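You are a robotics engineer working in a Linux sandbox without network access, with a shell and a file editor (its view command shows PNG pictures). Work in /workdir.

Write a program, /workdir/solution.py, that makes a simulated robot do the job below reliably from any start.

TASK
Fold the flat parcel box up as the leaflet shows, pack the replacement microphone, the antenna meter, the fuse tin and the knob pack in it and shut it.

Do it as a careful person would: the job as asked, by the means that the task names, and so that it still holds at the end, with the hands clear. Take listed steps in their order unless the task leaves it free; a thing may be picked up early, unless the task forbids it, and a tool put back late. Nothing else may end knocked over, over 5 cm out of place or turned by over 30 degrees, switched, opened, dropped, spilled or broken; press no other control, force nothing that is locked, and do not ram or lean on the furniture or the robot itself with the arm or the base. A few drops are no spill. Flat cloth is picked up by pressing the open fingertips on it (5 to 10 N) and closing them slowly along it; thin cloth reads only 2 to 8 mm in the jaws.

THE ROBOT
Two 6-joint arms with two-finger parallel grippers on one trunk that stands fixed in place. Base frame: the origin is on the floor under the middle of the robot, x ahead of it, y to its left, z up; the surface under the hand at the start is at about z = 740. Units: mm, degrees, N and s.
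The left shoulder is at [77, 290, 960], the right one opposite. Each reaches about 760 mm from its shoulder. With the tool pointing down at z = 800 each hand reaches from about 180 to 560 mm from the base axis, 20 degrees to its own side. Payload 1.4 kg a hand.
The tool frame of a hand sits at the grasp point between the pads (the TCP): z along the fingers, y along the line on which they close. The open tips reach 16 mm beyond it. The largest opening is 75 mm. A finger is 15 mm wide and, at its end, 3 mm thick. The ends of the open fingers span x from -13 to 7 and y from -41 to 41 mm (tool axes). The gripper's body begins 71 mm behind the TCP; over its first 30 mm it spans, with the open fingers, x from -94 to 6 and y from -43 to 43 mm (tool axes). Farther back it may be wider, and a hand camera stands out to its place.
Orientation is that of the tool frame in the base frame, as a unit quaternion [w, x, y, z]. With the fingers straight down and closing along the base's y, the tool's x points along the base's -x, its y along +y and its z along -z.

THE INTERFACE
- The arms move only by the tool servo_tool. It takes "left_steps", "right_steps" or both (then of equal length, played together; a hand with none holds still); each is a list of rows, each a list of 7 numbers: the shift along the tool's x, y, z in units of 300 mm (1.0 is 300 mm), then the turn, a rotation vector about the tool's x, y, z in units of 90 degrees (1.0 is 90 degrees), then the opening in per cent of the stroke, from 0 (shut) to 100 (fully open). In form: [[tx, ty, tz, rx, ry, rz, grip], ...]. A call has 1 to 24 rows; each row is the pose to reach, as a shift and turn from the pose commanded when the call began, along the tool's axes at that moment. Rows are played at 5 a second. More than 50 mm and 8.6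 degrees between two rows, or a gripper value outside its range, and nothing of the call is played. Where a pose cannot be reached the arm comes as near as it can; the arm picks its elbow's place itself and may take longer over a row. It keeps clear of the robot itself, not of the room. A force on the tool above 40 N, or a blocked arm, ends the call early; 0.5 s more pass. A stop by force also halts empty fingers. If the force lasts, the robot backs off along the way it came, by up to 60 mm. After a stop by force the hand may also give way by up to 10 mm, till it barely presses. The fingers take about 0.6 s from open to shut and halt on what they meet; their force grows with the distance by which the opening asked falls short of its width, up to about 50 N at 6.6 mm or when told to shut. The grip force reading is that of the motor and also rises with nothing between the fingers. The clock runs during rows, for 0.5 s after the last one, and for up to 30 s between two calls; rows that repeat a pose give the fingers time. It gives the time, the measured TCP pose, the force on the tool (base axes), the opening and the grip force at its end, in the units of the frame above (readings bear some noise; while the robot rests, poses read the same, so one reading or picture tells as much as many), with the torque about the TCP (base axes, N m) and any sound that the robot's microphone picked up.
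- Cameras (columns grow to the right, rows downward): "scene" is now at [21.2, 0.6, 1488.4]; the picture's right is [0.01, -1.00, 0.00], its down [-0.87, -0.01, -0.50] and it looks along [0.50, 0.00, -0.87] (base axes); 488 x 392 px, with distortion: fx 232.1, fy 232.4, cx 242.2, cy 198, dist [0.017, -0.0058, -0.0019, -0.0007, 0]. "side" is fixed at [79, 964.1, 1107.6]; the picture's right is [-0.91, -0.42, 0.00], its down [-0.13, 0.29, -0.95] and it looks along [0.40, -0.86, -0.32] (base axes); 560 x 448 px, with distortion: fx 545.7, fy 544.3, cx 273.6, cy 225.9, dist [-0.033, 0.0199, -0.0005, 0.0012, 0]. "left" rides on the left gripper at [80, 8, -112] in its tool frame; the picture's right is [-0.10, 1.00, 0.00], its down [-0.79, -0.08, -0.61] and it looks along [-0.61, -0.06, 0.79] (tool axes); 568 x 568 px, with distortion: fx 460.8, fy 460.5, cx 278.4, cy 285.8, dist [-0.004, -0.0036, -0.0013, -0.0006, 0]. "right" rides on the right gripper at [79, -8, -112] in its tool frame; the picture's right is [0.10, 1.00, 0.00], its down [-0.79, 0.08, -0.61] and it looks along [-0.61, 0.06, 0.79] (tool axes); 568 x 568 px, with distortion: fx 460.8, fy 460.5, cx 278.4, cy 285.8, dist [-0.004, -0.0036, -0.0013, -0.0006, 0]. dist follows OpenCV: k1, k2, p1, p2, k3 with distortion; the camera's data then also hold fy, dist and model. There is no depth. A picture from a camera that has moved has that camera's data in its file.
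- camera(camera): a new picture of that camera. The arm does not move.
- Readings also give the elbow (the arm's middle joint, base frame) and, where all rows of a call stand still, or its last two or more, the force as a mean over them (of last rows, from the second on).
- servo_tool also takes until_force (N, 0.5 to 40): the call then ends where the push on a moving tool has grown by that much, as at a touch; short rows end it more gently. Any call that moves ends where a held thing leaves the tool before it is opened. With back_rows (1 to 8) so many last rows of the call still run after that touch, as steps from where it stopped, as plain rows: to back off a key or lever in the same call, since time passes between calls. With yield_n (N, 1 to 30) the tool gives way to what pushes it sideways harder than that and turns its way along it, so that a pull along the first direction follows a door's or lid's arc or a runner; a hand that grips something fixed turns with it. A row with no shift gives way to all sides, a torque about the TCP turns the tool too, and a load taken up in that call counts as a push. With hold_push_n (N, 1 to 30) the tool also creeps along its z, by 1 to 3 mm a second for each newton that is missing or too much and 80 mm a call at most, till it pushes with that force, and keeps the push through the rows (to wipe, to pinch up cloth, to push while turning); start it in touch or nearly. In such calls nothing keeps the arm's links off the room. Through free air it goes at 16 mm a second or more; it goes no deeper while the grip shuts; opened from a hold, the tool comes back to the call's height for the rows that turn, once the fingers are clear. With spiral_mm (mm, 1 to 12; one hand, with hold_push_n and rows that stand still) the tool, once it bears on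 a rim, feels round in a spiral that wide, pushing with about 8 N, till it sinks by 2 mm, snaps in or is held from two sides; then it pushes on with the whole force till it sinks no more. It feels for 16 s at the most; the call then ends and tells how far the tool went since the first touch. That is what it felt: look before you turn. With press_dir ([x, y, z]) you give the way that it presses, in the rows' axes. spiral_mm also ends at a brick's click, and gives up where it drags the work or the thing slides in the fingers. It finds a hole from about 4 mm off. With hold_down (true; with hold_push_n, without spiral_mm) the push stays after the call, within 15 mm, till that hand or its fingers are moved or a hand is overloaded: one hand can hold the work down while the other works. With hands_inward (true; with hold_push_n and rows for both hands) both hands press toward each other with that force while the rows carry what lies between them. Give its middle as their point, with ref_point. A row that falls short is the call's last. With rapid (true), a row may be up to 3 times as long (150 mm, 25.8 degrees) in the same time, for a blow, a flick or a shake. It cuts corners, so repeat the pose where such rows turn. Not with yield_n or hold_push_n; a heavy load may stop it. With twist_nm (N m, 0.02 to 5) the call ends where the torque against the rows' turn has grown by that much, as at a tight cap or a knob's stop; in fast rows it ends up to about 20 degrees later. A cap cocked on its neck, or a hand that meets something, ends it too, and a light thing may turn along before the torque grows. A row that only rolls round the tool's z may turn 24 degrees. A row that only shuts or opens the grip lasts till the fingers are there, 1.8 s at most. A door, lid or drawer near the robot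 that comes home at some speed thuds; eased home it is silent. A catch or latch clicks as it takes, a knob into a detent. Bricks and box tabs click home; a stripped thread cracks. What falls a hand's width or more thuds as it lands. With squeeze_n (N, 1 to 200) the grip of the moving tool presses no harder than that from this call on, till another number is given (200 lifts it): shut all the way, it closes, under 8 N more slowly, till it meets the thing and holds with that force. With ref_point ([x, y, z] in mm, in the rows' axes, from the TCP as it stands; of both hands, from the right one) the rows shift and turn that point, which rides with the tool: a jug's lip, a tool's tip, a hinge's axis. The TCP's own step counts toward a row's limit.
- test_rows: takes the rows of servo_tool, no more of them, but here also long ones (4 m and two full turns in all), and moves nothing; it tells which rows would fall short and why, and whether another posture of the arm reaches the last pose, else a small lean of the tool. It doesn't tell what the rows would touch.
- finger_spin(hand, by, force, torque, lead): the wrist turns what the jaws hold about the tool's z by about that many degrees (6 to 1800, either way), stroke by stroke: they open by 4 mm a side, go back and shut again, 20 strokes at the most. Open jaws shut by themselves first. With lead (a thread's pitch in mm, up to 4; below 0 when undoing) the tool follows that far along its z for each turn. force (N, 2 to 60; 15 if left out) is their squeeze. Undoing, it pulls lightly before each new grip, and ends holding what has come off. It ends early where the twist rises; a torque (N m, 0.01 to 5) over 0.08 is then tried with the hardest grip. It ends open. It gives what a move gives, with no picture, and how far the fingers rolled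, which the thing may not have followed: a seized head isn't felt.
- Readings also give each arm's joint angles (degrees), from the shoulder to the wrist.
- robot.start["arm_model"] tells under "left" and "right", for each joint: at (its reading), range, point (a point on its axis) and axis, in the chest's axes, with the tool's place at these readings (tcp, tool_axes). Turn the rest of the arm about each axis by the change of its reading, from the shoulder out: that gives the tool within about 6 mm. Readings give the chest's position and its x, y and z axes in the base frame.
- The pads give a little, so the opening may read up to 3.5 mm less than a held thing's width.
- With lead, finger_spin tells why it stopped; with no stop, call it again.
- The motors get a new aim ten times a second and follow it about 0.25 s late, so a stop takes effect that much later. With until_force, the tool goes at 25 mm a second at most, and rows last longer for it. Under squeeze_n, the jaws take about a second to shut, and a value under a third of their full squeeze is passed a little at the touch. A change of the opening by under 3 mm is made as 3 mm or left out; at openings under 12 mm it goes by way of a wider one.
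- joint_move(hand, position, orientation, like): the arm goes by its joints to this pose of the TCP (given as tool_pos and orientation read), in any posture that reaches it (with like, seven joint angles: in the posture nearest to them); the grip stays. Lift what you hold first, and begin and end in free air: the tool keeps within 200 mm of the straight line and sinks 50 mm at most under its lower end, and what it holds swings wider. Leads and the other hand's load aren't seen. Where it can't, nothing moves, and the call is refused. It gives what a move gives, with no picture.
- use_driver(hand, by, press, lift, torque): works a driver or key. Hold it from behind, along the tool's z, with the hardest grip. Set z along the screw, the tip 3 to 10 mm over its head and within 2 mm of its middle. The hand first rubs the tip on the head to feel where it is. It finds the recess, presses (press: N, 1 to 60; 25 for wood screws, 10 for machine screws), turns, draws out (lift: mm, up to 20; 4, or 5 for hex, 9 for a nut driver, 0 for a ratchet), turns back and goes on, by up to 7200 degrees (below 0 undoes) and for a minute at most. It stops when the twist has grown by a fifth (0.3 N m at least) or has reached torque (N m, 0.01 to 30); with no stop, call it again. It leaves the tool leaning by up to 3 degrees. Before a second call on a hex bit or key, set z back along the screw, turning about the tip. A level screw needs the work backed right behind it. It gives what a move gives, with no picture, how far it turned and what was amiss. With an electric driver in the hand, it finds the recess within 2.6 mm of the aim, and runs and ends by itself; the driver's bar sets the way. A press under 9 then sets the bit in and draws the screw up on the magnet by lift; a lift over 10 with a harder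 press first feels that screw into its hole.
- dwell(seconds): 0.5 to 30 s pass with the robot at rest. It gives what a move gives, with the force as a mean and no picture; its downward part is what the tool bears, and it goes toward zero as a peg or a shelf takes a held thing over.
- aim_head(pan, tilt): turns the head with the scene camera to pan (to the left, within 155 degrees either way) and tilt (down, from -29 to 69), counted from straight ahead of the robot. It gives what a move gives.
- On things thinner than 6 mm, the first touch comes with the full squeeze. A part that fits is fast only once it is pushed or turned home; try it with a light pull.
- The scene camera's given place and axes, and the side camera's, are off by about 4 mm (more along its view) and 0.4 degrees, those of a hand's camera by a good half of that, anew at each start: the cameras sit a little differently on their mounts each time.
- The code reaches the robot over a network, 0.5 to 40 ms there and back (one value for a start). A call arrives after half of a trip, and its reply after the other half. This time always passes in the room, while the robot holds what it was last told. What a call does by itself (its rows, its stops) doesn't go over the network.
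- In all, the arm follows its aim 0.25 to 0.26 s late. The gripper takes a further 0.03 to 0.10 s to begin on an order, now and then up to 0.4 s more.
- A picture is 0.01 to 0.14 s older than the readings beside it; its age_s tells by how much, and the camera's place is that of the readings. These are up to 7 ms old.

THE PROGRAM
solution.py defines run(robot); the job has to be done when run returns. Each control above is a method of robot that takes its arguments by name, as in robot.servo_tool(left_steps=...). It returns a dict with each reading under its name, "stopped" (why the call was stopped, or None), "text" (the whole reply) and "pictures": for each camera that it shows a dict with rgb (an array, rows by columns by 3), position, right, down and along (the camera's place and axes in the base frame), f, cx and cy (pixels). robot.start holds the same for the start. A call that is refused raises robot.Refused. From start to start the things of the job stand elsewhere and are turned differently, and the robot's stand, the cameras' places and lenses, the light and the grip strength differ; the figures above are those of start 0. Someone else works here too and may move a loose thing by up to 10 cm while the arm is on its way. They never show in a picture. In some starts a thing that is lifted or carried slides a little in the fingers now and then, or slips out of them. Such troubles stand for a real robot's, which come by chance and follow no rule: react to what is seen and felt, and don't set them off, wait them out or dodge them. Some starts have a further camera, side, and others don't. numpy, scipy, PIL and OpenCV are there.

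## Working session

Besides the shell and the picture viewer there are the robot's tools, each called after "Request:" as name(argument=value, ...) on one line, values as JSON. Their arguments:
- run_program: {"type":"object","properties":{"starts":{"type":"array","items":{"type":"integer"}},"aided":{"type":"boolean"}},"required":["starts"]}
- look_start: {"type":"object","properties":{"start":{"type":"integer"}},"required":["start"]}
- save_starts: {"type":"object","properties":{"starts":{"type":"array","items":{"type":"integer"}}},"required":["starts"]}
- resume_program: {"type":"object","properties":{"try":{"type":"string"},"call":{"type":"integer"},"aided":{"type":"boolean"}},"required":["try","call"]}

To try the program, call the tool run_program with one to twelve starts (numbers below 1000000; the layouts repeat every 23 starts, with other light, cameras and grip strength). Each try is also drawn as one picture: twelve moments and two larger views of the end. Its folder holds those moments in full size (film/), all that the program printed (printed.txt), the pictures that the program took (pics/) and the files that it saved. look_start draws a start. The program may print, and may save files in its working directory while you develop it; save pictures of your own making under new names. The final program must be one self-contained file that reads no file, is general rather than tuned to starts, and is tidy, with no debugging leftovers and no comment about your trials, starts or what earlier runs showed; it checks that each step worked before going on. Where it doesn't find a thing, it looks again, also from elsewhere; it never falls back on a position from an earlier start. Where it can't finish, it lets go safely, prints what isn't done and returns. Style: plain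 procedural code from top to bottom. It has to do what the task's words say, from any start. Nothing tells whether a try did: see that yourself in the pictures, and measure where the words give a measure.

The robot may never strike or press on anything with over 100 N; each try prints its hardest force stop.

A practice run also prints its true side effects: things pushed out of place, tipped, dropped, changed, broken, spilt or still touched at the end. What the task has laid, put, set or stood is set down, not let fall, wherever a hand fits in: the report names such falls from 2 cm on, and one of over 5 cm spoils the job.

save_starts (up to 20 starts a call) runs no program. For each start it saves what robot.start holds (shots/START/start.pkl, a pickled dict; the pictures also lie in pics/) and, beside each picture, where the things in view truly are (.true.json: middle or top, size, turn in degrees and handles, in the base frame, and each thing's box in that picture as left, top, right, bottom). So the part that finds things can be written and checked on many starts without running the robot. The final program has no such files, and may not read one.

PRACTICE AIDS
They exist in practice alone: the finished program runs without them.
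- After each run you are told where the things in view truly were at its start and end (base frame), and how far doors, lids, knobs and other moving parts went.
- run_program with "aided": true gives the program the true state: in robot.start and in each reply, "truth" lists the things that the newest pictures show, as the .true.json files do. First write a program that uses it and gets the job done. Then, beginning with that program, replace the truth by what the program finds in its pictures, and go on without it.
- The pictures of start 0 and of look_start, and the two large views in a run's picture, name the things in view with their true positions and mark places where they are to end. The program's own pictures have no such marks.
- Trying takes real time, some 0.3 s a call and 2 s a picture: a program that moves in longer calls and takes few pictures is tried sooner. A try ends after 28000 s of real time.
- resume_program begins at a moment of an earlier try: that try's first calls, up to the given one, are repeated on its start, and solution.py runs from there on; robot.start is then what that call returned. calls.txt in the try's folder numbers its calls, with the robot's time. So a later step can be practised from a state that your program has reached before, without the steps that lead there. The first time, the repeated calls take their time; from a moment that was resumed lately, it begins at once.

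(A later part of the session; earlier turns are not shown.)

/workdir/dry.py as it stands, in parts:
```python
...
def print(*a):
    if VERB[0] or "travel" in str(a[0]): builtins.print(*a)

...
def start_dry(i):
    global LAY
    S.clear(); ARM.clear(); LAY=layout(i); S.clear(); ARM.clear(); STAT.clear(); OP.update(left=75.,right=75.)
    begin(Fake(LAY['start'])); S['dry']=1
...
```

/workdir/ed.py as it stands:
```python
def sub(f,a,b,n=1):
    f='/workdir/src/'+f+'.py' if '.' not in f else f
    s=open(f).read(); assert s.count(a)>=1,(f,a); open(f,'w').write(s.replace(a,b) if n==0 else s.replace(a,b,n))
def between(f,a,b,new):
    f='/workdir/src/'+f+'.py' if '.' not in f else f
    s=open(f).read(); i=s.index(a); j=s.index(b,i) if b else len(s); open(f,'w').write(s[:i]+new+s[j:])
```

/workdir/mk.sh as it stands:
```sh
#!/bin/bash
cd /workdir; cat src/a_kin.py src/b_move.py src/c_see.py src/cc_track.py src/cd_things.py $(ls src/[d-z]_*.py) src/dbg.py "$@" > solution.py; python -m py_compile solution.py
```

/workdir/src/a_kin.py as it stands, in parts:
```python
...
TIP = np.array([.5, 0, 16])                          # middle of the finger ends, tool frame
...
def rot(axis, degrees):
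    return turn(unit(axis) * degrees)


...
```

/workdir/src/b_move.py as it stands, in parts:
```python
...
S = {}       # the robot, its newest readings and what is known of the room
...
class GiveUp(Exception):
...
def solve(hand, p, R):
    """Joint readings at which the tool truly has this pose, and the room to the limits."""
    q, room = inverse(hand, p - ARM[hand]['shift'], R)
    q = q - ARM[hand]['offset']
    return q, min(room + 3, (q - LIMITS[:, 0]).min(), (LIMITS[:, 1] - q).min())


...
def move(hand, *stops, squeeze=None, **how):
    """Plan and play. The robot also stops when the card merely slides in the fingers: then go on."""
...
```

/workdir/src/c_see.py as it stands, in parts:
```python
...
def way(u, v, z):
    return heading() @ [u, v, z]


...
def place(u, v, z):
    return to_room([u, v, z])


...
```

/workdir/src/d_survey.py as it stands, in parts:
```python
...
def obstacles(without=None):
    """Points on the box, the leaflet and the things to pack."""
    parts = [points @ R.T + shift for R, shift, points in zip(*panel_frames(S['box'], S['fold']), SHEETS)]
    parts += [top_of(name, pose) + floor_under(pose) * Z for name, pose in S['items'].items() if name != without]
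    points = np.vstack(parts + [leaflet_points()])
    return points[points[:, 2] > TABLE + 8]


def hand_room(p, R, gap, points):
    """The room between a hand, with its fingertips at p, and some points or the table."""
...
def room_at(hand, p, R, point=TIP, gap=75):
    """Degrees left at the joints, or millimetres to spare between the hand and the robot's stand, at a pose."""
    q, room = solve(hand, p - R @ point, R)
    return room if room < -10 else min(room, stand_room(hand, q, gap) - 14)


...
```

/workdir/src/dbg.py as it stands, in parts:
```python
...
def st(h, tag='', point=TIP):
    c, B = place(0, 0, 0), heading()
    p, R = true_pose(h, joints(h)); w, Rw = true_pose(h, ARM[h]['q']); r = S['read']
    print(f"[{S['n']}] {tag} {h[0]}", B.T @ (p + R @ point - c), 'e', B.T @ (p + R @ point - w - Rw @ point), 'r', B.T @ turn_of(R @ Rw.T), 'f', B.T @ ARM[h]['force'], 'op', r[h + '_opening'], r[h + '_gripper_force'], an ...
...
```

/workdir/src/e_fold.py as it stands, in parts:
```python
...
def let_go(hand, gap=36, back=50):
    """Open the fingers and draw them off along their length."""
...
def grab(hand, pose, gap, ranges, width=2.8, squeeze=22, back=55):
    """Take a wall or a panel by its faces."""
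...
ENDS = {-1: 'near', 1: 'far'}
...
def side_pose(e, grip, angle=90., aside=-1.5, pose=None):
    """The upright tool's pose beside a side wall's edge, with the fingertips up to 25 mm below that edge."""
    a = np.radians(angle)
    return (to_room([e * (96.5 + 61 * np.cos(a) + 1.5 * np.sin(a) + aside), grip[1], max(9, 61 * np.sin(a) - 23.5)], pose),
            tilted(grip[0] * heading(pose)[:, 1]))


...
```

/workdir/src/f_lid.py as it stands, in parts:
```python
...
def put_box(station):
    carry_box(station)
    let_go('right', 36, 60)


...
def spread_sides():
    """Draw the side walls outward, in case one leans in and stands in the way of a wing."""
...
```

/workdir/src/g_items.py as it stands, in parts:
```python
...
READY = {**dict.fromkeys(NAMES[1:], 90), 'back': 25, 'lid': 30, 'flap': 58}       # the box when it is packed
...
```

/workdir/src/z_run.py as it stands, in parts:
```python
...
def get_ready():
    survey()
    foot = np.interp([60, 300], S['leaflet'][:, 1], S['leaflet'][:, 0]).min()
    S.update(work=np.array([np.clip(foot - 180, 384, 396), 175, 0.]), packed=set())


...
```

```bash
cd /workdir && cat src/g_items.py
```

```text
# ---------------------------------------------------------------- handling the things

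PAD = np.array([-2., 0, 8])         # the point between the pads that holds a thing's middle
OVER = 82.                          # how high a thing is lifted to pass over the box's walls
SLOTS = {'antenna meter': (38, 30), 'fuse tin': (-51, 32), 'knob pack': (46, -25), 'microphone': (-41, -23)}
READY = {**dict.fromkeys(NAMES[1:], 90), 'back': 25, 'lid': 30, 'flap': 58}       # the box when it is packed
GRIPS = sorted(((side + twist, pitch, roll) for side in (0, 180) for twist in (0, -14, 14, -27, 27)
                for pitch in (0, 8, 16, 20, 24, 28, 34, 40, 45, -10, -20, -28) for roll in (0, -6, 6, -12, 12)),
               key=lambda grip: abs((grip[0] + 90) % 180 - 90) / 2 + abs(grip[1] - 8) / 4 + abs(grip[2]))


def grip_pose(name, pose, spin, pitch, roll=0):
    """The fingertips' place and the tool's axes for holding a thing that lies at this pose."""
    R = rot(Z, pose[2] + spin) @ rot(X, roll) @ rot(Y, pitch) @ frame(-Z, X)
    height = max(ITEMS[name][0][2] / 2 + 2, 11 + 28 * np.sin(np.radians(abs(roll))))
    return to_room((floor_under(pose) + height) * Z, pose) + R @ (TIP - PAD), R


def aloft(p, R, inside):
    """Where a held thing is carried: clear of the other things or, to go in or out of the box, of its walls."""
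    return p + 45 * Z - inside * (OVER - 45) * R[:, 2] / -R[2, 2]


def workable(hand, name, pose, grip, gap, points, room):
    """Whether a hand gets to a thing at this pose with this grip, and away again."""
    p, R = grip_pose(name, pose, *grip)
    stops = (p, p + OVER * Z) if floor_under(pose) else (p, p - 65 * R[:, 2], aloft(p, R, False), aloft(p, R, True))
    return all(room_at(hand, at, R) > 4 for at in stops) and hand_room(p, R, gap, points) > room


def plan_move(name, goals, hands=('right', 'left')):
    """A hand and its grip on a thing as it lies, and the first of the goals at which it can set it down."""
    pose, points, width = S['items'][name], obstacles(name), ITEMS[name][0][1]
    for hand in hands:
        tried = set()
        for spin, pitch, roll in GRIPS:
            gap = width + 9 if floor_under(pose) else 75 if spin % 180 or roll else width + 24
            if (spin // 90 in (1, 2), pitch) in tried or not workable(
                    hand, name, pose, (spin, pitch, roll), gap, points, -3 if floor_under(pose) else 3):
                continue
            tried.add((spin // 90 in (1, 2), pitch))
            for goal in goals:
                spare, room = (5, -3) if floor_under(goal) else (18, 6)
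                if workable(hand, name, goal, (round(spin / 180) * 180, pitch), width + spare, points, room):
                    return hand, (spin, pitch, roll), gap, goal
    return None


def sight(hand, name, reach=35, picture=None):
    """Find a thing in a hand's picture, near where it is thought to be. It may be its like, or have tipped over."""
    picture, pose = picture or photo(hand), S['items'][name]
    fit = lambda other, shape=None: fit_item(picture, other, pose, reach, picture['hidden'], floor_under(pose), shape)
    names = [other for other in DARK if other not in S['packed']] if name in DARK and not floor_under(pose) else []
    fits = {other: fit(other) for other in {name, *names}}
    best = max(fits, key=lambda other: fits[other][1] + .05 * (other == name))
    found, score = fits[best]
    least = .5 if name in DARK else .75
    sighted(name, best, found, score)
    for shape in postures(name) if score < 1.2 * least or ITEMS[name] != SHAPES[name] else []:
        at, match = fit(name, shape)
        print('   posture', shape[0], shape[2] is not None, at, round(match, 2))
        if match > max(least, score) + .1 * (shape != SHAPES[name]):
            best, found, score, ITEMS[name] = name, at, match, shape
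    if score < least:
        return False
    S['items'][name], S['items'][best] = S['items'][best], found
    return best == name


def shift_item(name, goals):
    """Take a thing and set it down at one of the goals. Tells whether it is still known where it is."""
    hover, hands = None, ('right', 'left')
    for _ in range(5):
        choice = plan_move(name, goals, hands)
        if choice is None:
            return hover is not None
        hand, grip, gap, goal = choice
        p, R = grip_pose(name, S['items'][name], *grip)
        if hover and hand == hands[0] and np.linalg.norm(p - hover[0]) < 14 and np.linalg.norm(turn_of(R @ hover[1].T)) < 16:
            break
        hover, hands = (p, R), (hand, *set(SIDE) - {hand})
        park(hands[1])
        travel(hand, p + OVER * Z if floor_under(S['items'][name]) else p - 65 * R[:, 2], R, gap)
        settle(hand, within=3)
        if not sight(hand, name):
            return False
    else:
        return True
    move(hand, (p + 60 * Z if floor_under(S['items'][name]) else p - 35 * R[:, 2], R), gap=gap, step=20)
    settle(hand, within=2)
    move(hand, (p, R), step=8, rest=1)
    st(hand, 'around %s %s' % (name, grip))
    held, width = np.linalg.norm((where(hand) - p) / [8, 8, 11]) < 1, ITEMS[name][0][1]
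    if held:
        move(hand, (None, None), gap=0, squeeze=25, rest=4)
        st(hand, 'took')
        held = width - 10 < opening(hand) < width + 6 and carry_item(hand, name, grip, goal)
    if held:
        move(hand, (where(hand), None))
    move(hand, (None, None), gap=min(75, max(opening(hand), width - 4) + (9 if held and floor_under(goal) else 18)), rest=2)
    p, R = true_pose(hand, ARM[hand]['q'])
    p = p + R @ TIP
    move(hand, (p + 30 * Z, R), step=8)
    move(hand, (p + OVER * Z if floor_under(goal) and held else p + 30 * Z - 45 * R[:, 2], R), step=20)
    move(hand, (None, None), gap=75)
    settle(hand, within=3)
    picture = photo(hand)
    found = sight(hand, name, 30, picture)
    if found and held and floor_under(goal):
        look(hand, picture=picture)
    return found


def carry_item(hand, name, grip, goal):
    """Lift a held thing, bring it to its goal and set it down. Tells whether it stayed in the fingers."""
    start, inside = S['items'][name], floor_under(goal) > 0
    kept = lambda: opening(hand) > ITEMS[name][0][1] - 10
    p, R = grip_pose(name, start, *grip)
    move(hand, (p + 10 * Z, R), step=5, rest=2)
    if kept():
        stops = [p + OVER * Z] if floor_under(start) else [aloft(p, R, False), aloft(p, R, inside)]
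        move(hand, *[(stop, R) for stop in stops], step=15)
    if not kept():
        return False
    pose = lambda goal: grip_pose(name, goal, round(grip[0] / 180) * 180, grip[1])
    p, R = pose(goal)
    play({hand: sweep_joints(hand, nearest(hand, p + (OVER if inside else 45) * Z, R, TIP))})
    settle(hand, within=2)
    st(hand, 'over')
    S['items'][name] = goal
    if not kept():
        return False
    if inside:
        slot, picture = in_box(goal), photo(hand)
        blot(picture, picture['hidden'], corners_of(name, goal, 8) + (where(hand) - p)[2] * Z)
        look(hand, picture=picture)
        S['items'][name] = from_box(*slot)
        p, R = pose(S['items'][name])
    move(hand, (p + (70 if inside else 32) * Z, R), step=15)
    settle(hand, within=1.5)
    move(hand, (p + 12 * Z, R), step=10)
    move(hand, (p + Z, R), step=3, rest=1)
    st(hand, 'down')
    return kept()


def way_room(name, pose):
    """How far a thing lies from where the box, and the fingers that fold it, will have to go."""
    stations = [S['box'] + (S['work'] - S['box']) * share for share in np.linspace(0, 1, 6)]
    shapes = [to_room(np.c_[BLANK, np.zeros(len(BLANK))], pose)[:, :2] for pose in stations] + [[(345, -56), (410, -56)]]
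    hull = cv2.convexHull(np.vstack(shapes).astype(np.float32))
    corners = corners_of(name, pose)[:4, :2]
    rim = np.vstack([np.linspace(a, b, 4, endpoint=False) for a, b in zip(corners, np.roll(corners, 1, 0))])
    return -max(cv2.pointPolygonTest(hull, tuple(point), True) for point in rim)


def lies_free(name, pose, others, room):
    """Whether a thing at this pose would lie on the table with this much room to the others."""
    on_table = (corners_of(name, pose)[:, :2] > np.subtract(S['table'], 4)).all()
    return on_table and others.query(top_of(name, pose)[:, :2])[0].min() > room


def reach_to(pose):
    """How far a place is from the right shoulder."""
    return np.hypot(pose[0] - 60, pose[1] + 300)


def free_spots(name):
    """Poses on the table at which a thing may wait: out of the way, apart from the others and easier to pack from."""
    (near, right), now = S['table'], S['items'][name]
    others = [top_of(other, pose) for other, pose in S['items'].items() if other != name]
    others = cKDTree(np.vstack(others + [leaflet_points()])[:, :2])
    spots = []
    for x in np.arange(max(near + 35, 270), 640, 15):
        for y in np.arange(20, max(right + 25, -330), -12):
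            reach = reach_to((x, y))
            for yaw in (0, 30, 60, 90, -30) if reach < 470 else (0, 30) if reach < 570 else (
                    (0, -20) if reach < min(630, reach_to(now) - 40) else ()):
                pose = np.array([x, y, yaw], float)
                if lies_free(name, pose, others, 16) and way_room(name, pose) > 20:
                    room = others.query(top_of(name, pose)[:, :2])[0].min()
                    cost = abs(reach - 400) / 12 + 50 * (reach >= 570) + abs(yaw) / 10 + np.hypot(*(pose - now)[:2]) / 25
                    spots.append((cost - min(room, 36) - min(x - near, y - right, 50) / 2, pose))
    spots = [pose for cost, pose in sorted(spots, key=lambda spot: spot[0])]
    return [pose + [0, 0, flip] for pose in spots[:12] + spots[12::len(spots) // 30 + 1] for flip in (0, 180)]


def drag_item(name):
    """Press the shut fingertips on a thing that cannot be taken where it lies and draw it to a better place."""
    hand, points = 'right', obstacles(name)
    top = lambda: to_room(ITEMS[name][0][2] * Z, S['items'][name])
    others = cKDTree(points[points[:, 2] < TABLE + 70, :2])
    toward = unit(np.r_[np.subtract((440, -170), top()[:2]), 0])
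    shifts = [length * rot(Z, angle) @ toward for length in (90, 50) for angle in (0, -25, 25, -50, 50, -75, 75)]
    shifts = [shift for shift in shifts if all(
        lies_free(name, S['items'][name] + share * shift, others, 8 * share) for share in (.3, .6, 1))]
    axes = [leaning(hand, top(), spin, pitch) for pitch in (15, 25, 35, 42, 50, 0, -15) for spin in (90, -90, 0)]
    axes = [R for R in axes for shift in shifts[:1] if all(
        room_at(hand, p, R) > 5 and hand_room(p, R, 0, points) > 4 for p in (top(), top() + 50 * Z, top() + shift))]
    if floor_under(S['items'][name]) or not axes:
        return False
    park('left')
    travel(hand, top() + 50 * Z, axes[0], 0)
    settle(hand, within=3)
    if sight(hand, name):
        move(hand, (top() + 14 * Z, None), step=15)
        settle(hand, within=2)
        p = touch_down(hand, top(), 5)
        st(hand, 'drag')
        move(hand, (p + shifts[0], None), step=5, force=2 * unit(shifts[0]) - 5 * Z)
        st(hand, 'dragged')
        lift_off(hand)
        S['items'][name] = S['items'][name] + shifts[0]
    find_loose()
    return True


def find_loose():
    """Find the things that are not packed yet: on the table, else in the box, else tipped over on the table."""
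    names = [name for name in ITEMS if name not in S['packed']]
    find_items(names)
    for name in set(names) - set(S['items']):
        S['items'][name] = S['box'].copy()
        pose = viewpoint('right', place(0, 0, 0), 0, 20, 0, 270)
        if pose and travel('right', *pose, 75) and sight('right', name, 75):
            continue
        del S['items'][name]
        for shape in postures(name)[::-1]:
            ITEMS[name] = shape
            if find_items([name]):
                break
        else:
            raise GiveUp('the %s was not found' % name)


def move_aside(name):
    """Take a thing to a free spot. Tells whether there was a way to try."""
    spots = free_spots(name)
    if plan_move(name, spots) is None:
        return False
    if not shift_item(name, spots):
        find_loose()
    return True


def slots(name):
    return [from_box(*SLOTS[name], flip) for flip in (0, 180)]


def packable(name):
    """Whether a thing could be packed from where it lies, once the box stands folded at its station."""
    now = {key: S[key] for key in ('box', 'fold', 'items')}
    S.update(box=np.array(STATIONS['shut'], float), fold=READY, items={name: S['items'][name]})
    choice = plan_move(name, slots(name), ('right',))
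    S.update(now)
    return choice is not None


def clear_table():
    """Move aside the things that lie where the box is to be folded, or where it would bar the way to them."""
    for attempt in range(12):
        find_loose()
        names = sorted(ITEMS, key=lambda name: S['items'][name][1])
        barring = [name for name in names if way_room(name, S['items'][name]) < 14]
        far = [name for name in names if name not in barring and attempt < 5
               and reach_to(S['items'][name]) > 560 and not packable(name)]
        if any([move_aside(name) for name in barring + far]):
            continue
        if not barring:
            return
        if not any(drag_item(name) for name in barring):
            break
    raise GiveUp('there is no room to fold the box')


def lies_packed(name):
    """Whether a thing lies in the box, clear of where the lid's wings and flap will go."""
    corners = (corners_of(name, S['items'][name]) - place(0, 0, 0)) @ heading()
    return (np.abs(corners[:, 0]) < 89).all() and (np.abs(corners[:, 1] - 4) < 67).all()


def lies_neatly(name):
    u, v, yaw = in_box(S['items'][name]) - [*SLOTS[name], 0]
    return max(abs(u), abs(v)) < 8 and abs((yaw + 90) % 180 - 90) < 12


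def free_up(names):
    """Bring one of these things to a better place, with the box out of the way if need be."""
    if any(move_aside(name) for name in names):
        return True
    put_box('aside')
    moved = any(move_aside(name) for name in names) or any(drag_item(name) for name in names)
    put_box('shut')
    return moved


def pack():
    find_loose()
    tries = dict.fromkeys(SLOTS, 0)
    for _ in range(20):
        loose = sorted((name for name in SLOTS if name not in S['packed']), key=lambda name: -floor_under(S['items'][name]))
        if not loose:
            park('right')
            strays = spot_items(photo('scene'), list(ITEMS))
            if not strays:
                return
            S['items'].update(strays)
            S['packed'] -= set(strays)
            continue
        name = next((name for name in loose if plan_move(name, slots(name), ('right',))), None)
        if name is None:
            if not free_up(loose):
                break
        elif not shift_item(name, slots(name)):
            find_loose()
        for name in [name for name in loose if floor_under(S['items'][name])]:
            tries[name] += 1
            if lies_packed(name) and (lies_neatly(name) or tries[name] > 2 or not plan_move(name, slots(name), ('right',))):
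                S['packed'].add(name)
    raise GiveUp('not all the things could be packed')
```

```bash
cd /workdir && cat > t55.py <<'EOF'
exec(open('dry.py').read().split("if __name__")[0])
start_dry(14); get_ready(); S['box']=np.array([393,66,5.]); S['fold']={**READY,'back':45,'lid':35}
pts=obstacles()
for e in (-1,1):
  for w in (-1,):
    for pitch in (0,15,25,32):
      for v in (-25,-35):
        p,R=side_pose(e,(w,v),aside=0); R=rot(way(1,0,0),pitch)@R
        builtins.print(e,w,pitch,v,round(room_at('right',p,R)),round(room_at('right',p-55*R[:,2],R)),round(hand_room(p,R,30,pts)),solve('right',p-R@TIP,R)[0].round())
EOF
python t55.py; cat ed.py; grep -n "PANELS" -A22 src/cc_track.py | head -60
```

```text
-1 -1 0 -25 36 27 9 [ 58.  47.  81.  52.  90. -37.]
-1 -1 0 -35 38 28 13 [ 57.  46.  84.  50.  90. -38.]
-1 -1 15 -25 55 46 14 [ 54.  37.  99.  33.  80. -40.]
-1 -1 15 -35 56 47 13 [ 53.  35. 102.  32.  80. -41.]
-1 -1 25 -25 60 58 14 [ 51.  31. 110.  20.  73. -41.]
-1 -1 25 -35 60 59 13 [ 50.  30. 112.  20.  73. -42.]
-1 -1 32 -25 59 58 14 [ 48.  29. 116.  11.  67. -42.]
-1 -1 32 -35 57 56 12 [ 47.  28. 118.  11.  67. -43.]
1 -1 0 -25 -27 -32 9 [ 43.  83.  14.  84.  90. -52.]
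1 -1 0 -35 -24 -29 14 [ 42.  82.  14.  84.  90. -53.]
1 -1 15 -25 -10 -10 13 [ 39.  81.  14.  76.  78. -56.]
1 -1 15 -35 -10 -10 14 [ 38.  81.  14.  77.  77. -56.]
1 -1 25 -25 4 4 13 [ 36.  70.  38.  59.  69. -57.]
1 -1 25 -35 6 6 14 [ 35.  68.  42.  57.  68. -58.]
1 -1 32 -25 12 13 13 [ 34.  64.  51.  48.  62. -57.]
1 -1 32 -35 14 15 12 [ 33.  63.  54.  48.  62. -58.]
def sub(f,a,b,n=1):
    f='/workdir/src/'+f+'.py' if '.' not in f else f
    s=open(f).read(); assert s.count(a)>=1,(f,a); open(f,'w').write(s.replace(a,b) if n==0 else s.replace(a,b,n))
def between(f,a,b,new):
    f='/workdir/src/'+f+'.py' if '.' not in f else f
    s=open(f).read(); i=s.index(a); j=s.index(b,i) if b else len(s); open(f,'w').write(s[:i]+new+s[j:])
5:NAMES = list(PANELS)
6-CUT, CREASE, SLOT = range(3)
7-
8-
9-def outline_marks():
10-    """Points on the panels' edges: panel, kind, place on the flat blank and outward normal."""
11-    rows = [(0, SLOT, u * e, -71.4, 0, 1) for u in range(40, 68, 6) for e in (-1, 1)]
12:    for index, (name, (parent, point, axis, outline)) in enumerate(PANELS.items()):
13-        corners = np.array(outline, float)
14:        hinges = [(other, np.array(panel[1]), np.array(panel[2])) for other, panel in PANELS.items()
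15-                  if name in (other, panel[0]) and panel[0]]
16-        for a, b in zip(corners, np.roll(corners, -1, 0)):
17-            length = np.linalg.norm(b - a)
18-            normal = np.array([b[1] - a[1], a[0] - b[0]]) / max(length, 1e-9)
19-            normal *= np.sign(cv2.contourArea(corners.astype(np.float32), True))
20-            for share in (np.arange(int(length / 6)) + .5) / max(int(length / 6), 1) if length > 9 else []:
21-                p = a + (b - a) * share
22-                on = [other for other, at, axis in hinges if abs((p - at) @ axis[::-1]) < .1
23:                      and cv2.pointPolygonTest(np.array(PANELS[other][3], np.float32), tuple(p), True) > -.2]
24-                if on in ([], [name]):
25-                    rows.append((index, CREASE if on else CUT, *p, *normal))
26-    rows = np.array(rows)
27-    level = np.zeros((len(rows), 1))
28-    return rows[:, 0].astype(int), rows[:, 1], np.c_[rows[:, 2:4], level], np.c_[rows[:, 4:], level]
29-
30-
31-MARK_PANEL, MARK_KIND, MARK_POINT, MARK_NORMAL = outline_marks()
32-STENCILS = [cv2.fillPoly(np.zeros((700, 700), np.uint8), [np.round(np.array(panel[3]) + 350).astype(np.int32)], 1)
33:            for panel in PANELS.values()]
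34-
35-
36-def panel_frames(pose, fold):
37-    """For every panel, the turn and shift from the flat blank to its place in the room."""
38-    frames = {'base': (heading(pose), to_room(1.5 * Z, pose))}
39:    for name, (parent, point, axis, outline) in list(PANELS.items())[1:]:
40-        R, shift = frames[parent]
41-        bend, point = turn(np.r_[axis, 0] * fold[name]), np.r_[point, 0]
42-        frames[name] = R @ bend, shift + R @ (point - bend @ point)
43-    return [np.array(part) for part in zip(*frames.values())]
44-
45-
46-def lay(frames, panels, points, shifted=True):
47-    return np.einsum('nij,nj->ni', frames[0][panels], points) + shifted * frames[1][panels]
48-
49-
50-def covered(picture):
51-    """Where the robot's own hands and arms hide the room in a picture."""
52-    mask = np.zeros(picture['light'].shape, np.uint8)
53-    for hand, (q, gap) in picture['arms'].items():
54-        if hand == picture['name']:
55-            mount = hand_mount(hand, ARM[hand]['mount'])
56-            finger = [(17, -7, 3), (-20, -36, 9), (-54, -62, 23), (-72, -62, 23)]
57-            for s in (-1, 1):
58-                for pair in zip(finger[:-1], finger[1:]):
59-                    corners = [(x, s * (gap / 2 + y), z) for z, back, thick in pair for x in (7, back) for y in (0, thick)]
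60-                    cv2.fillConvexPoly(mask, cv2.convexHull(project(picture, np.array(corners), mount).astype(np.int32)), 1)
61-            mask[int(picture['cy']) + 134:] = 1
--
78:    parents = np.array([NAMES.index(panel[0] or 'base') for panel in PANELS.values()])[panels]
79-    half = np.radians([fold.get(name, 0.) for name in NAMES])[panels, None] / 2
```

```bash
cd /workdir && python - <<'EOF'
from ed import *
between('f_lid','def spread_sides','def shut_lid','''def spread_sides():
    """Tilt the side walls outward a little, in case one leans in and stands in the way of a wing."""
    hand = 'right'
    for e in ENDS:
        def pose(outward=0.):
            p, R = side_pose(e, (-1, -25), aside=0)
            foot, tilt = place(96.5 * e, -25, 0), rot(way(0, e, 0), outward)
            return foot + tilt @ (p - foot), tilt @ rot(way(1, 0, 0), 22 + 10 * e) @ R

        grab(hand, pose, 30, {}, squeeze=30)
        move(hand, (None, None), force=-14 * Z, rows=4)
        move(hand, pose(5), force=way(3 * e, 0, -14), rows=5, rest=6)
        st(hand, 'spread')
        let_go(hand, 24, 60)


''')
EOF
cat > x_t.py <<'EOF'
def AFTER():
    S['fold'].update(back=45, flap=65)
    spread_sides()
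    put_box('shut')
EOF
./mk.sh x_t.py; tail -3 runs/062_start14/calls.txt; grep -n MARK runs/062_start14/log.txt; head -5 runs/062_start14/log.txt
```

```text
1607 2294.2 s servo_tool
1608 2294.2 s camera
1609 2294.2 s camera
2:MARK shut_lid call 1151 t 1680.8
resumed /workdir/runs/061_start14/ck_shut_lid.pkl
MARK shut_lid call 1151 t 1680.8
   look 1155 right moved [-0.4  3.  -0.3] share 0.92 n 112 err [ 0.2 -1.2  0.6]
[1160] stop r [  1.1 -83.3  49. ] e [ 1.1 -0.8 -1. ] r [-0.2  0.1  0.2] f [0. 0. 0.] op 0.0 10.6 BW=21 FW=89 IW=94 LBE=87 LFE=89 LLW=89? LS=89 L=29? LF=58? RBE=87 RFE=89 RLW=88? RS=91 WT=84 box [374, 61, 741] -5 0 
[1167] push 25 29 l [  1.1 152.4  48.2] e [1.1 1.2 1.6] r [ 0.2 -0.9 -0. ] f [-0.  -0.4 -0.3] op 0.0 7.5 BW=24 L=31 box [374, 61, 741] -5 0 
```

```bash
cd /workdir && cat > x_t.py <<'EOF'
def AFTER():
    put_box('shut')
    spread_sides()
    put_box('shut')
    _b = bring_lid_over
    def once(*a, n=[0]):
        n[0] += 1
        if n[0] > 1: raise GiveUp('test over')
        return _b(*a)
    globals()['bring_lid_over'] = once
EOF
./mk.sh x_t.py
```

```text
(no output)
```

Request:
resume_program(try="061_start14", call=1151, aided=true)

```text
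start 14: the program ran to its end; ended at 1869 s after 147 calls; force stops 0; side effects: none; picture: runs/063_start14/film.png
truly, at the start (base frame, mm): flat parcel box middle [488.0, 291.0, 741.0], turned 19.0 degrees; replacement microphone middle [410.0, -54.0, 752.0], turned 62.0 degrees; flat parcel box inside top [488.0, 293.0, 743.0], turned 19.0 degrees; antenna meter middle [684.0, -102.0, 751.0], turned 68.0 degrees; fuse tin middle [649.0, 29.0, 749.0], turned -142.0 degrees; knob pack middle [546.0, 7.0, 750.0], turned -72.0 degrees; flat parcel box left side middle [368.0, 250.0, 741.0], turned to 0.0 degrees (shut 90.0, open 0.0); flat parcel box left front ear middle [402.0, 150.0, 741.0], turned to -0.0 degrees (shut 90.0, open 0.0); flat parcel box left back ear middle [334.0, 349.0, 741.0], turned to 0.0 degrees (shut 90.0, open 0.0); flat parcel box front wall middle [524.0, 187.0, 741.0], turned to -0.0 degrees (shut 90.0, open 0.0); flat parcel box back wall middle [453.0, 395.0, 741.0], turned to -0.0 degrees (shut 90.0, open 0.0); flat parcel box wall top middle [535.0, 155.0, 741.0], turned to -0.0 degrees (shut 90.0, open 0.0); flat parcel box left lid wing middle [308.0, 460.0, 741.0], turned to 0.0 degrees (shut 90.0, open 0.0); flat parcel box inner wall middle [546.0, 124.0, 741.0], turned to -0.0 degrees (shut 90.0, open 0.0); flat parcel box lid middle [419.0, 494.0, 741.0], turned to 0.0 degrees (shut 90.0, open 0.0); flat parcel box right side middle [609.0, 332.0, 741.0], turned to -0.0 degrees (shut 90.0, open 0.0)
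truly, at the end (base frame, mm): flat parcel box back wall middle [385.0, 147.0, 772.0], turned to 89.8 degrees (shut 90.0, open 0.0); flat parcel box left lid wing middle [300.0, 61.0, 778.0], turned to 89.3 degrees (shut 90.0, open 0.0)
truly, parts that move: flat parcel box left side turns from 90 (shut) to 0 (open) degrees: 0 at the start, 0 to 89.3 on the way, 89.3 at the end; flat parcel box left front ear turns from 90 (shut) to 0 (open) degrees: -0 at the start, -0 to 89.9 on the way, 89.9 at the end; flat parcel box left back ear turns from 90 (shut) to 0 (open) degrees: 0 at the start, 0 to 90 on the way, 89.6 at the end; flat parcel box front wall turns from 90 (shut) to 0 (open) degrees: -0 at the start, -0 to 90.4 on the way, 89.6 at the end; flat parcel box back wall turns from 90 (shut) to 0 (open) degrees: -0 at the start, -0 to 90.4 on the way, 89.8 at the end; flat parcel box wall top turns from 90 (shut) to 0 (open) degrees: -0 at the start, -0 to 84.6 on the way, 83.7 at the end; flat parcel box left lid wing turns from 90 (shut) to 0 (open) degrees: 0 at the start, 0 to 89.4 on the way, 89.3 at the end; flat parcel box inner wall turns from 90 (shut) to 0 (open) degrees: -0 at the start, -0 to 96.4 on the way, 95.6 at the end
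DONE t 1865.0 calls 1298
```

```bash
cd /workdir; cut -c1-210 runs/063_start14/log.txt | grep -v "^   look" | head -60
```

```text
resumed /workdir/runs/062_start14/ck_shut_lid.pkl
[1162] around r [ -9.9 -75.5  43.3] e [0.1 0.3 1.3] r [0.  0.2 0. ] f [0. 0. 0.] op 44.9 0.0 BW=21 FW=89 IW=94 LBE=87 LFE=89? LLW=89 LS=89 L=29? LF=58 RBE=87 RFE=89? RLW=88? RS=91 WT=84 box [374, 61, 741] -5 0 
[1163] gripped r [-10.  -76.   43.3] e [ 0.  -0.2  1.3] r [-0.1  0.1  0. ] f [0. 0. 0.] op 8.9 35.9  box [374, 61, 742] -5 0 
[1170] carried r [-14.  -79.5  40.8] e [-4.  -3.5 -2.5] r [-0.9  0.9  0.5] f [  0.   0. -12.] op 8.9 36.9  box [392, 65, 741] 5 0 
[1184] around r [-97.2 -25.   37.1] e [ 0.8 -0.  -0.4] r [ 0.1 -0.1  0.1] f [0. 0. 0.] op 30.0 0.1  box [392, 65, 741] 5 0 
[1185] gripped r [-98.2 -27.   36.7] e [-0.2 -2.  -0.8] r [-0.4 -0.2  0.2] f [0. 0. 0.] op 2.3 29.6  box [392, 65, 742] 5 0 
[1187] spread r [-104.4  -28.7   34.3] e [-3.1 -3.7 -2.9] r [-0.4  0.3  0.5] f [ -3.   0. -14.] op 2.3 30.1  box [390, 66, 748] 5 4 
[1203] around r [ 96.5 -25.2  35.7] e [-1.5 -0.2 -1.8] r [-0.2  0.3 -0. ] f [0. 0. 0.] op 30.4 0.1  box [390, 66, 741] 5 0 
[1204] gripped r [ 97.6 -24.7  37.6] e [-0.4  0.3  0.1] r [-0.1  0.1 -0. ] f [0. 0. 0.] op 2.3 30.1 RS=90 box [390, 66, 741] 5 0 
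[1206] spread r [ 99.8 -27.2  33.7] e [-1.4 -2.2 -3.6] r [-0.9  0.7 -0.1] f [  3.   0. -14.] op 2.3 29.7 RS=88 box [391, 67, 747] 5 4 
[1223] around r [ -9.3 -75.5  42.3] e [0.7 0.3 0.3] r [ 0.2 -0.2  0.2] f [0. 0. 0.] op 45.2 0.1  box [391, 67, 741] 5 0 
[1224] gripped r [ -9.1 -75.5  42.7] e [0.9 0.3 0.7] r [-0.2 -0.4  0.3] f [0. 0. 0.] op 8.9 38.2 IW=96 box [391, 67, 742] 5 0 
[1231] carried r [-13.  -78.   40.2] e [-3.9 -2.6 -2.6] r [-0.2  0.9  0. ] f [  0.   0. -12.] op 8.9 37.7  box [392, 68, 741] 5 0 
MARK shut_lid call 1236 t 1788.8
[1246] stop r [  1.9 -84.8  51.1] e [ 1.9 -2.3  1.1] r [-0.1 -0.4 -0. ] f [0. 0. 0.] op 0.7 0.1  box [392, 68, 741] 5 0 
[1252] push 25 29 l [ -1.3 153.8  44.6] e [-1.3  2.5 -2. ] r [0.2 0.5 0.3] f [ 0.3 -0.7  0.1] op 0.0 10.0 BW=24 L=31 box [392, 68, 741] 5 0 
[1253] push 38 31 l [ -2.5 139.1  63.2] e [-2.5  0.4  1.3] r [-0.9 -0.5 -0.6] f [ 0.7 -1.2 -0.4] op 0.0 10.9 BW=37 box [392, 68, 741] 5 0 
[1254] push 51 32 l [  2.1 122.9  75.3] e [ 2.1 -0.2  1.4] r [-0.6 -1.1 -0.5] f [ 0.6 -1.2 -0.6] op 0.0 10.4 BW=48 L=35 box [392, 68, 741] 5 0 
[1255] push 64 34 l [  2.3 105.3  86. ] e [2.3 0.3 4.1] r [-0.6 -1.2 -0.6] f [ 0.7 -1.8 -1.6] op 0.0 10.8 BW=60 L=39 box [392, 68, 741] 5 0 
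[1256] push 77 36 l [-0.4 86.8 83.6] e [-0.4  1.  -1.9] r [-0.1  0.2  0.1] f [ 0.6 -1.8 -1.2] op 0.0 10.7 BW=73 LBE=88 L=43 box [392, 68, 741] 5 0 
[1257] push 90 38 l [-0.3 68.5 83.4] e [-0.3  2.3 -1.1] r [ 0.1 -0.2 -0.1] f [ 0.7 -2.2 -1.3] op 0.0 10.4 BW=86 RBE=89 box [392, 68, 741] 5 0 
[1258] push 90 38 l [ 1.  65.  85.8] e [ 1.   0.6 -1. ] r [ 0.2 -0.5  0.1] f [ 0.5 -2.1 -1. ] op 0.0 11.0 L=44 box [392, 68, 741] 5 0 
[1259] push 90 42 l [-0.4 53.  95.2] e [-0.4 -1.7  0.6] r [-0.4 -0.6 -0.4] f [ 0.5 -1.8 -0.9] op 0.0 10.3 BW=88 L=46 box [392, 68, 741] 5 0 
[1260] push 90 46 l [  0.8  39.9 103.8] e [ 0.8 -1.8  0.5] r [-0.5 -0.6 -0.4] f [ 0.3 -1.4 -0.7] op 0.0 10.7 L=48 box [392, 68, 741] 5 0 
[1261] push 90 50 l [  0.2  28.2 110.7] e [0.2 0.7 0.4] r [-0.2 -0.4 -0.2] f [ 0.4 -1.6 -0.9] op 0.0 10.5 BW=89 L=50 box [392, 68, 741] 5 0 
[1262] push 90 54 l [ -0.2  10.9 117.2] e [-0.2 -1.4  1.8] r [-0.4 -0.5 -0.5] f [ 0.5 -1.6 -1.2] op 0.0 10.9 LBE=89 L=52 box [392, 68, 741] 5 0 
[1263] push 90 58 l [ -0.7   1.1 113.6] e [-0.7  0.8 -2.4] r [ 0.2  0.1 -0.1] f [ 0.4 -1.4 -0.7] op 0.0 10.9 L=58 box [392, 68, 741] 5 0 
[1275] flap r [ -1.3 -69.   75.2] e [-1.3 -2.8 -3.1] r [0.1 0.9 0. ] f [0.3 2.  1.1] op 0.3 0.1 L=60 LF=100 box [392, 68, 741] 5 0 
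[1276] push 90 62 l [  1.3  -0.7 113.8] e [1.3 2.6 3.4] r [0.  0.2 0.2] f [ 0.8 -2.5 -2. ] op 0.0 10.5 L=59 LF=102 box [392, 68, 741] 5 0 
[1278] push 90 66 l [  0.6  -4.6 106.8] e [0.6 1.7 2.3] r [-0.1  0.2  0. ] f [ 1.  -3.3 -2.8] op 0.0 11.1 L=63 LF=105 box [392, 68, 741] 5 0 
[1280] push 90 70 l [ 1.  -7.1 99.9] e [1.  2.  1.4] r [-0.3  0.4 -0. ] f [ 1.2 -3.9 -3.4] op 0.0 10.8 L=69 LF=102 box [392, 68, 741] 5 0 ROOM 37
[1282] push 90 74 l [  1.5 -11.   94.5] e [1.5 0.4 2.2] r [-0.4 -0.  -0.2] f [ 1.2 -4.3 -4. ] op 0.0 11.2 L=72 LF=100 box [392, 68, 741] 5 0 ROOM 34
[1285] push 90 80 l [  1.  -22.1  82.7] e [ 1.  -3.2 -0.8] r [-0.6 -0.1 -0.4] f [ 0.8 -3.3 -3.1] op 0.0 10.3 L=81 LF=96 box [392, 68, 741] 5 0 ROOM 34
[1286] push 90 85 l [  0.8 -25.5  77.5] e [ 0.8 -5.2  2.6] r [-1.  -0.2 -0.6] f [ 0.7 -2.6 -2.9] op 0.0 11.6 L=85 LF=94 box [392, 68, 741] 5 0 
[1287] push 90 88 l [  1.2 -26.   73.1] e [ 1.2 -5.1  3.4] r [-1.  -0.2 -0.5] f [ 0.7 -2.  -2.9] op 0.0 11.0 L=87 LF=92 box [392, 68, 741] 5 0 
[1288] push 90 90 l [  1.  -25.8  68.3] e [ 1.  -4.8  2.1] r [-0.7 -0.3 -0.4] f [ 0.5 -1.2 -2.6] op 0.0 10.7 L=89 LF=90 box [392, 68, 741] 5 0 
[1289] push 90 90 l [  0.4 -26.7  68.3] e [ 0.4 -5.7  2.1] r [-0.7 -0.2 -0.4] f [ 0.4 -0.3 -2.2] op 0.0 11.0  box [392, 68, 741] 5 0 
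   shut True 94.18008133388636 82.97429829204458
DONE BW=89 FW=89? IW=95? LBE=89 LFE=89? LLW=89 LS=89? L=90? LF=89? RBE=89 RFE=89? RLW=88? RS=89? WT=83? box [392, 68, 741] 5 0
```

```bash
cd /workdir && python - <<'EOF'
from ed import *
sub('f_lid','pose(5), force','pose(3.5), force')
EOF
./mk.sh; cp -r src old/src_1420
```

```text
(no output)
```

Request:
run_program(starts=[31,32,33,34,36,37,38,40,41,42,43,44], aided=true)

```text
start 31: the program ran to its end; ended at 1445 s after 954 calls; force stops 1, the hardest at 40 N; side effects: pz mic was dropped, not set down; replacement microphone was let fall 6 cm into its place; picture: runs/064_start31/film.png
truly, at the start (base frame, mm): flat parcel box middle [482.0, 272.0, 741.0], turned 7.0 degrees; replacement microphone middle [595.0, -14.0, 752.0], turned 81.0 degrees; flat parcel box inside top [482.0, 274.0, 743.0], turned 7.0 degrees; antenna meter middle [357.0, -163.0, 751.0], turned 149.0 degrees; fuse tin middle [638.0, -144.0, 749.0], turned 132.0 degrees; knob pack middle [505.0, -118.0, 750.0], turned -72.0 degrees; flat parcel box left front ear middle [368.0, 153.0, 741.0], turned to -0.0 degrees (shut 90.0, open 0.0); flat parcel box left side middle [356.0, 257.0, 741.0], turned to 0.0 degrees (shut 90.0, open 0.0); flat parcel box front wall middle [495.0, 163.0, 741.0], turned to -0.0 degrees (shut 90.0, open 0.0); flat parcel box left back ear middle [344.0, 362.0, 741.0], turned to 0.0 degrees (shut 90.0, open 0.0); flat parcel box wall top middle [498.0, 129.0, 741.0], turned to -0.0 degrees (shut 90.0, open 0.0); flat parcel box inner wall middle [502.0, 96.0, 741.0], turned to -0.0 degrees (shut 90.0, open 0.0); flat parcel box back wall middle [470.0, 381.0, 741.0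], turned to -0.0 degrees (shut 90.0, open 0.0); flat parcel box right front ear middle [620.0, 182.0, 741.0], turned to -0.0 degrees (shut 90.0, open 0.0); flat parcel box left lid wing middle [343.0, 475.0, 741.0], turned to 0.0 degrees (shut 90.0, open 0.0); flat parcel box right side middle [608.0, 286.0, 741.0], turned to -0.0 degrees (shut 90.0, open 0.0)
truly, at the end (base frame, mm): flat parcel box middle [388.0, 69.0, 741.0], turned 3.0 degrees; replacement microphone middle [522.0, -5.0, 752.0], turned 149.0 degrees; flat parcel box back wall middle [384.0, 149.0, 772.0], turned to 87.9 degrees (shut 90.0, open 0.0); flat parcel box right back ear middle [451.0, 148.0, 772.0], turned to 89.5 degrees (shut 90.0, open 0.0); flat parcel box left lid wing middle [295.0, 67.0, 780.0], turned to 88.2 degrees (shut 90.0, open 0.0); flat parcel box lid middle [388.0, 76.0, 803.0], turned to 91.9 degrees (shut 90.0, open 0.0); flat parcel box left side middle [291.0, 64.0, 772.0], turned to 89.3 degrees (shut 90.0, open 0.0)
truly, parts that move: flat parcel box left front ear turns from 90 (shut) to 0 (open) degrees: -0 at the start, -16.4 to 151.3 on the way, 89.6 at the end; flat parcel box left side turns from 90 (shut) to 0 (open) degrees: 0 at the start, 0 to 143.7 on the way, 89.3 at the end; flat parcel box front wall turns from 90 (shut) to 0 (open) degrees: -0 at the start, -0.9 to 90.7 on the way, 89.6 at the end; flat parcel box left back ear turns from 90 (shut) to 0 (open) degrees: 0 at the start, -16.7 to 151.1 on the way, 89.5 at the end; flat parcel box wall top turns from 90 (shut) to 0 (open) degrees: -0 at the start, -1.1 to 105.8 on the way, 85.4 at the end; flat parcel box inner wall turns from 90 (shut) to 0 (open) degrees: -0 at the start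, -1.4 to 109.5 on the way, 93.9 at the end; flat parcel box back wall turns from 90 (shut) to 0 (open) degrees: -0 at the start, -1.9 to 87.9 on the way, 87.9 at the end; flat parcel box right front ear turns from 90 (shut) to 0 (open) degrees: -0 at the start, -15.3 to 150.9 on the way, 89.6 at the end
DONE t 1440.9 calls 954

start 32: the program ran to its end; ended at 1363 s after 885 calls; force stops 0; side effects: none; picture: runs/064_start32/film.png
truly, at the start (base frame, mm): flat parcel box middle [395.0, 96.0, 741.0], turned 1.0 degrees; replacement microphone middle [210.0, -207.0, 752.0], turned -85.0 degrees; flat parcel box inside top [395.0, 98.0, 743.0], turned 1.0 degrees; antenna meter middle [361.0, -182.0, 751.0], turned -97.0 degrees; fuse tin middle [390.0, -312.0, 749.0], turned -36.0 degrees; knob pack middle [468.0, -173.0, 750.0], turned 159.0 degrees; flat parcel box left side middle [268.0, 93.0, 741.0], turned to 0.0 degrees (shut 90.0, open 0.0); flat parcel box left front ear middle [270.0, -12.0, 741.0], turned to -0.0 degrees (shut 90.0, open 0.0); flat parcel box inner wall middle [399.0, -81.0, 741.0], turned to -0.0 degrees (shut 90.0, open 0.0); flat parcel box left back ear middle [265.0, 198.0, 741.0], turned to 0.0 degrees (shut 90.0, open 0.0); flat parcel box wall top middle [398.0, -48.0, 741.0], turned to -0.0 degrees (shut 90.0, open 0.0); flat parcel box front wall middle [398.0, -14.0, 741.0], turned to -0.0 degrees (shut 90.0, open 0.0); flat parcel box back wall middle [392.0, 206.0, 741.0], turned to -0.0 degrees (shut 90.0, open 0.0); flat parcel box left lid wing middle [275.0, 311.0, 741.0], turned to 0.0 degrees (shut 90.0, open 0.0); flat parcel box right front ear middle [524.0, -6.0, 741.0], turned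 to -0.0 degrees (shut 90.0, open 0.0); flat parcel box right side middle [522.0, 99.0, 741.0], turned to -0.0 degrees (shut 90.0, open 0.0)
truly, at the end (base frame, mm): flat parcel box middle [389.0, 65.0, 741.0], turned 4.0 degrees; flat parcel box back wall middle [383.0, 144.0, 772.0], turned to 89.9 degrees (shut 90.0, open 0.0); flat parcel box right back ear middle [450.0, 146.0, 772.0], turned to 89.6 degrees (shut 90.0, open 0.0); flat parcel box left lid wing middle [297.0, 60.0, 778.0], turned to 88.4 degrees (shut 90.0, open 0.0); flat parcel box left side middle [293.0, 58.0, 772.0], turned to 89.3 degrees (shut 90.0, open 0.0)
truly, parts that move: flat parcel box left side turns from 90 (shut) to 0 (open) degrees: 0 at the start, 0 to 142.4 on the way, 89.3 at the end; flat parcel box left front ear turns from 90 (shut) to 0 (open) degrees: -0 at the start, -12.9 to 151.6 on the way, 89.6 at the end; flat parcel box inner wall turns from 90 (shut) to 0 (open) degrees: -0 at the start, -0 to 108.3 on the way, 95.4 at the end; flat parcel box left back ear turns from 90 (shut) to 0 (open) degrees: 0 at the start, -13.1 to 151.3 on the way, 89.6 at the end; flat parcel box wall top turns from 90 (shut) to 0 (open) degrees: -0 at the start, -0.3 to 103.6 on the way, 83.9 at the end; flat parcel box front wall turns from 90 (shut) to 0 (open) degrees: -0 at the start, -2.1 to 90.8 on the way, 89.6 at the end; flat parcel box back wall turns from 90 (shut) to 0 (open) degrees: -0 at the start, -1.7 to 90.4 on the way, 89.9 at the end; flat parcel box left lid wing turns from 90 (shut) to 0 (open) degrees: 0 at the start, -0.5 to 153.4 on the way, 88.4 at the end
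DONE t 1358.2 calls 885

start 33: the program ran to its end; ended at 1373 s after 874 calls; force stops 0; side effects: none; picture: runs/064_start33/film.png
truly, at the start (base frame, mm): flat parcel box middle [393.0, 198.0, 741.0], turned 11.0 degrees; replacement microphone middle [582.0, -169.0, 752.0], turned 170.0 degrees; flat parcel box inside top [393.0, 200.0, 743.0], turned 11.0 degrees; antenna meter middle [353.0, -225.0, 751.0], turned 90.0 degrees; fuse tin middle [458.0, -130.0, 749.0], turned 138.0 degrees; knob pack middle [464.0, -236.0, 750.0], turned 13.0 degrees; flat parcel box left front ear middle [289.0, 71.0, 741.0], turned to -0.0 degrees (shut 90.0, open 0.0); flat parcel box front wall middle [414.0, 91.0, 741.0], turned to -0.0 degrees (shut 90.0, open 0.0); flat parcel box wall top middle [421.0, 57.0, 741.0], turned to -0.0 degrees (shut 90.0, open 0.0); flat parcel box left side middle [269.0, 174.0, 741.0], turned to -0.0 degrees (shut 90.0, open 0.0); flat parcel box inner wall middle [427.0, 25.0, 741.0], turned to -0.0 degrees (shut 90.0, open 0.0); flat parcel box left back ear middle [249.0, 278.0, 741.0], turned to 0.0 degrees (shut 90.0, open 0.0); flat parcel box right front ear middle [538.0, 119.0, 741.0], turned to -0.0 degrees (shut 90.0, open 0.0); flat parcel box back wall middle [373.0, 306.0, 741.0], turned to -0.0 degrees (shut 90.0, open 0.0); flat parcel box right side middle [518.0, 222.0, 741.0], turned to -0.0 degrees (shut 90.0, open 0.0); flat parcel box right back ear middle [498.0, 326.0, 741.0], turned to 0.0 degrees (shut 90.0, open 0.0)
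truly, at the end (base frame, mm): flat parcel box middle [388.0, 70.0, 741.0], turned 5.0 degrees; flat parcel box back wall middle [380.0, 149.0, 772.0], turned to 89.9 degrees (shut 90.0, open 0.0); flat parcel box right back ear middle [448.0, 151.0, 772.0], turned to 89.6 degrees (shut 90.0, open 0.0); flat parcel box left lid wing middle [295.0, 63.0, 777.0], turned to 88.7 degrees (shut 90.0, open 0.0); flat parcel box lid middle [387.0, 75.0, 800.0], turned to 91.8 degrees (shut 90.0, open 0.0); flat parcel box left side middle [291.0, 61.0, 772.0], turned to 89.4 degrees (shut 90.0, open 0.0)
truly, parts that move: flat parcel box left front ear turns from 90 (shut) to 0 (open) degrees: -0 at the start, -18.2 to 151.8 on the way, 89.6 at the end; flat parcel box front wall turns from 90 (shut) to 0 (open) degrees: -0 at the start, -0.9 to 90.7 on the way, 89.6 at the end; flat parcel box wall top turns from 90 (shut) to 0 (open) degrees: -0 at the start, -0.2 to 106.3 on the way, 82.6 at the end; flat parcel box left side turns from 90 (shut) to 0 (open) degrees: -0 at the start, -0 to 144.5 on the way, 89.4 at the end; flat parcel box inner wall turns from 90 (shut) to 0 (open) degrees: -0 at the start, -0 to 109.5 on the way, 96.6 at the end; flat parcel box left back ear turns from 90 (shut) to 0 (open) degrees: 0 at the start, -18.4 to 151.1 on the way, 89.6 at the end; flat parcel box right front ear turns from 90 (shut) to 0 (open) degrees: -0 at the start, -16 to 151.6 on the way, 89.6 at the end; flat parcel box back wall turns from 90 (shut) to 0 (open) degrees: -0 at the start, -1.8 to 90.3 on the way, 89.9 at the end
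DONE t 1368.9 calls 874

start 34: the program ran to its end; ended at 1565 s after 1058 calls; force stops 0; side effects: none; picture: runs/064_start34/film.png
truly, at the start (base frame, mm): flat parcel box middle [356.0, 226.0, 741.0], turned 2.0 degrees; replacement microphone middle [261.0, -28.0, 752.0], turned 133.0 degrees; flat parcel box inside top [356.0, 228.0, 743.0], turned 2.0 degrees; antenna meter middle [286.0, -146.0, 751.0], turned -143.0 degrees; fuse tin middle [421.0, -62.0, 749.0], turned 86.0 degrees; knob pack middle [507.0, -36.0, 750.0], turned -170.0 degrees; flat parcel box front wall middle [360.0, 116.0, 741.0], turned to -0.0 degrees (shut 90.0, open 0.0); flat parcel box left side middle [229.0, 222.0, 741.0], turned to 0.0 degrees (shut 90.0, open 0.0); flat parcel box wall top middle [361.0, 82.0, 741.0], turned to -0.0 degrees (shut 90.0, open 0.0); flat parcel box back wall middle [353.0, 336.0, 741.0], turned to -0.0 degrees (shut 90.0, open 0.0); flat parcel box left front ear middle [233.0, 117.0, 741.0], turned to -0.0 degrees (shut 90.0, open 0.0); flat parcel box right side middle [483.0, 230.0, 741.0], turned to -0.0 degrees (shut 90.0, open 0.0); flat parcel box inner wall middle [362.0, 49.0, 741.0], turned to -0.0 degrees (shut 90.0, open 0.0); flat parcel box left back ear middle [226.0, 327.0, 741.0], turned to 0.0 degrees (shut 90.0, open 0.0); flat parcel box right front ear middle [486.0, 125.0, 741.0], turned to -0.0 degrees (shut 90.0, open 0.0); flat parcel box right back ear middle [480.0, 335.0, 741.0], turned to 0.0 degrees (shut 90.0, open 0.0)
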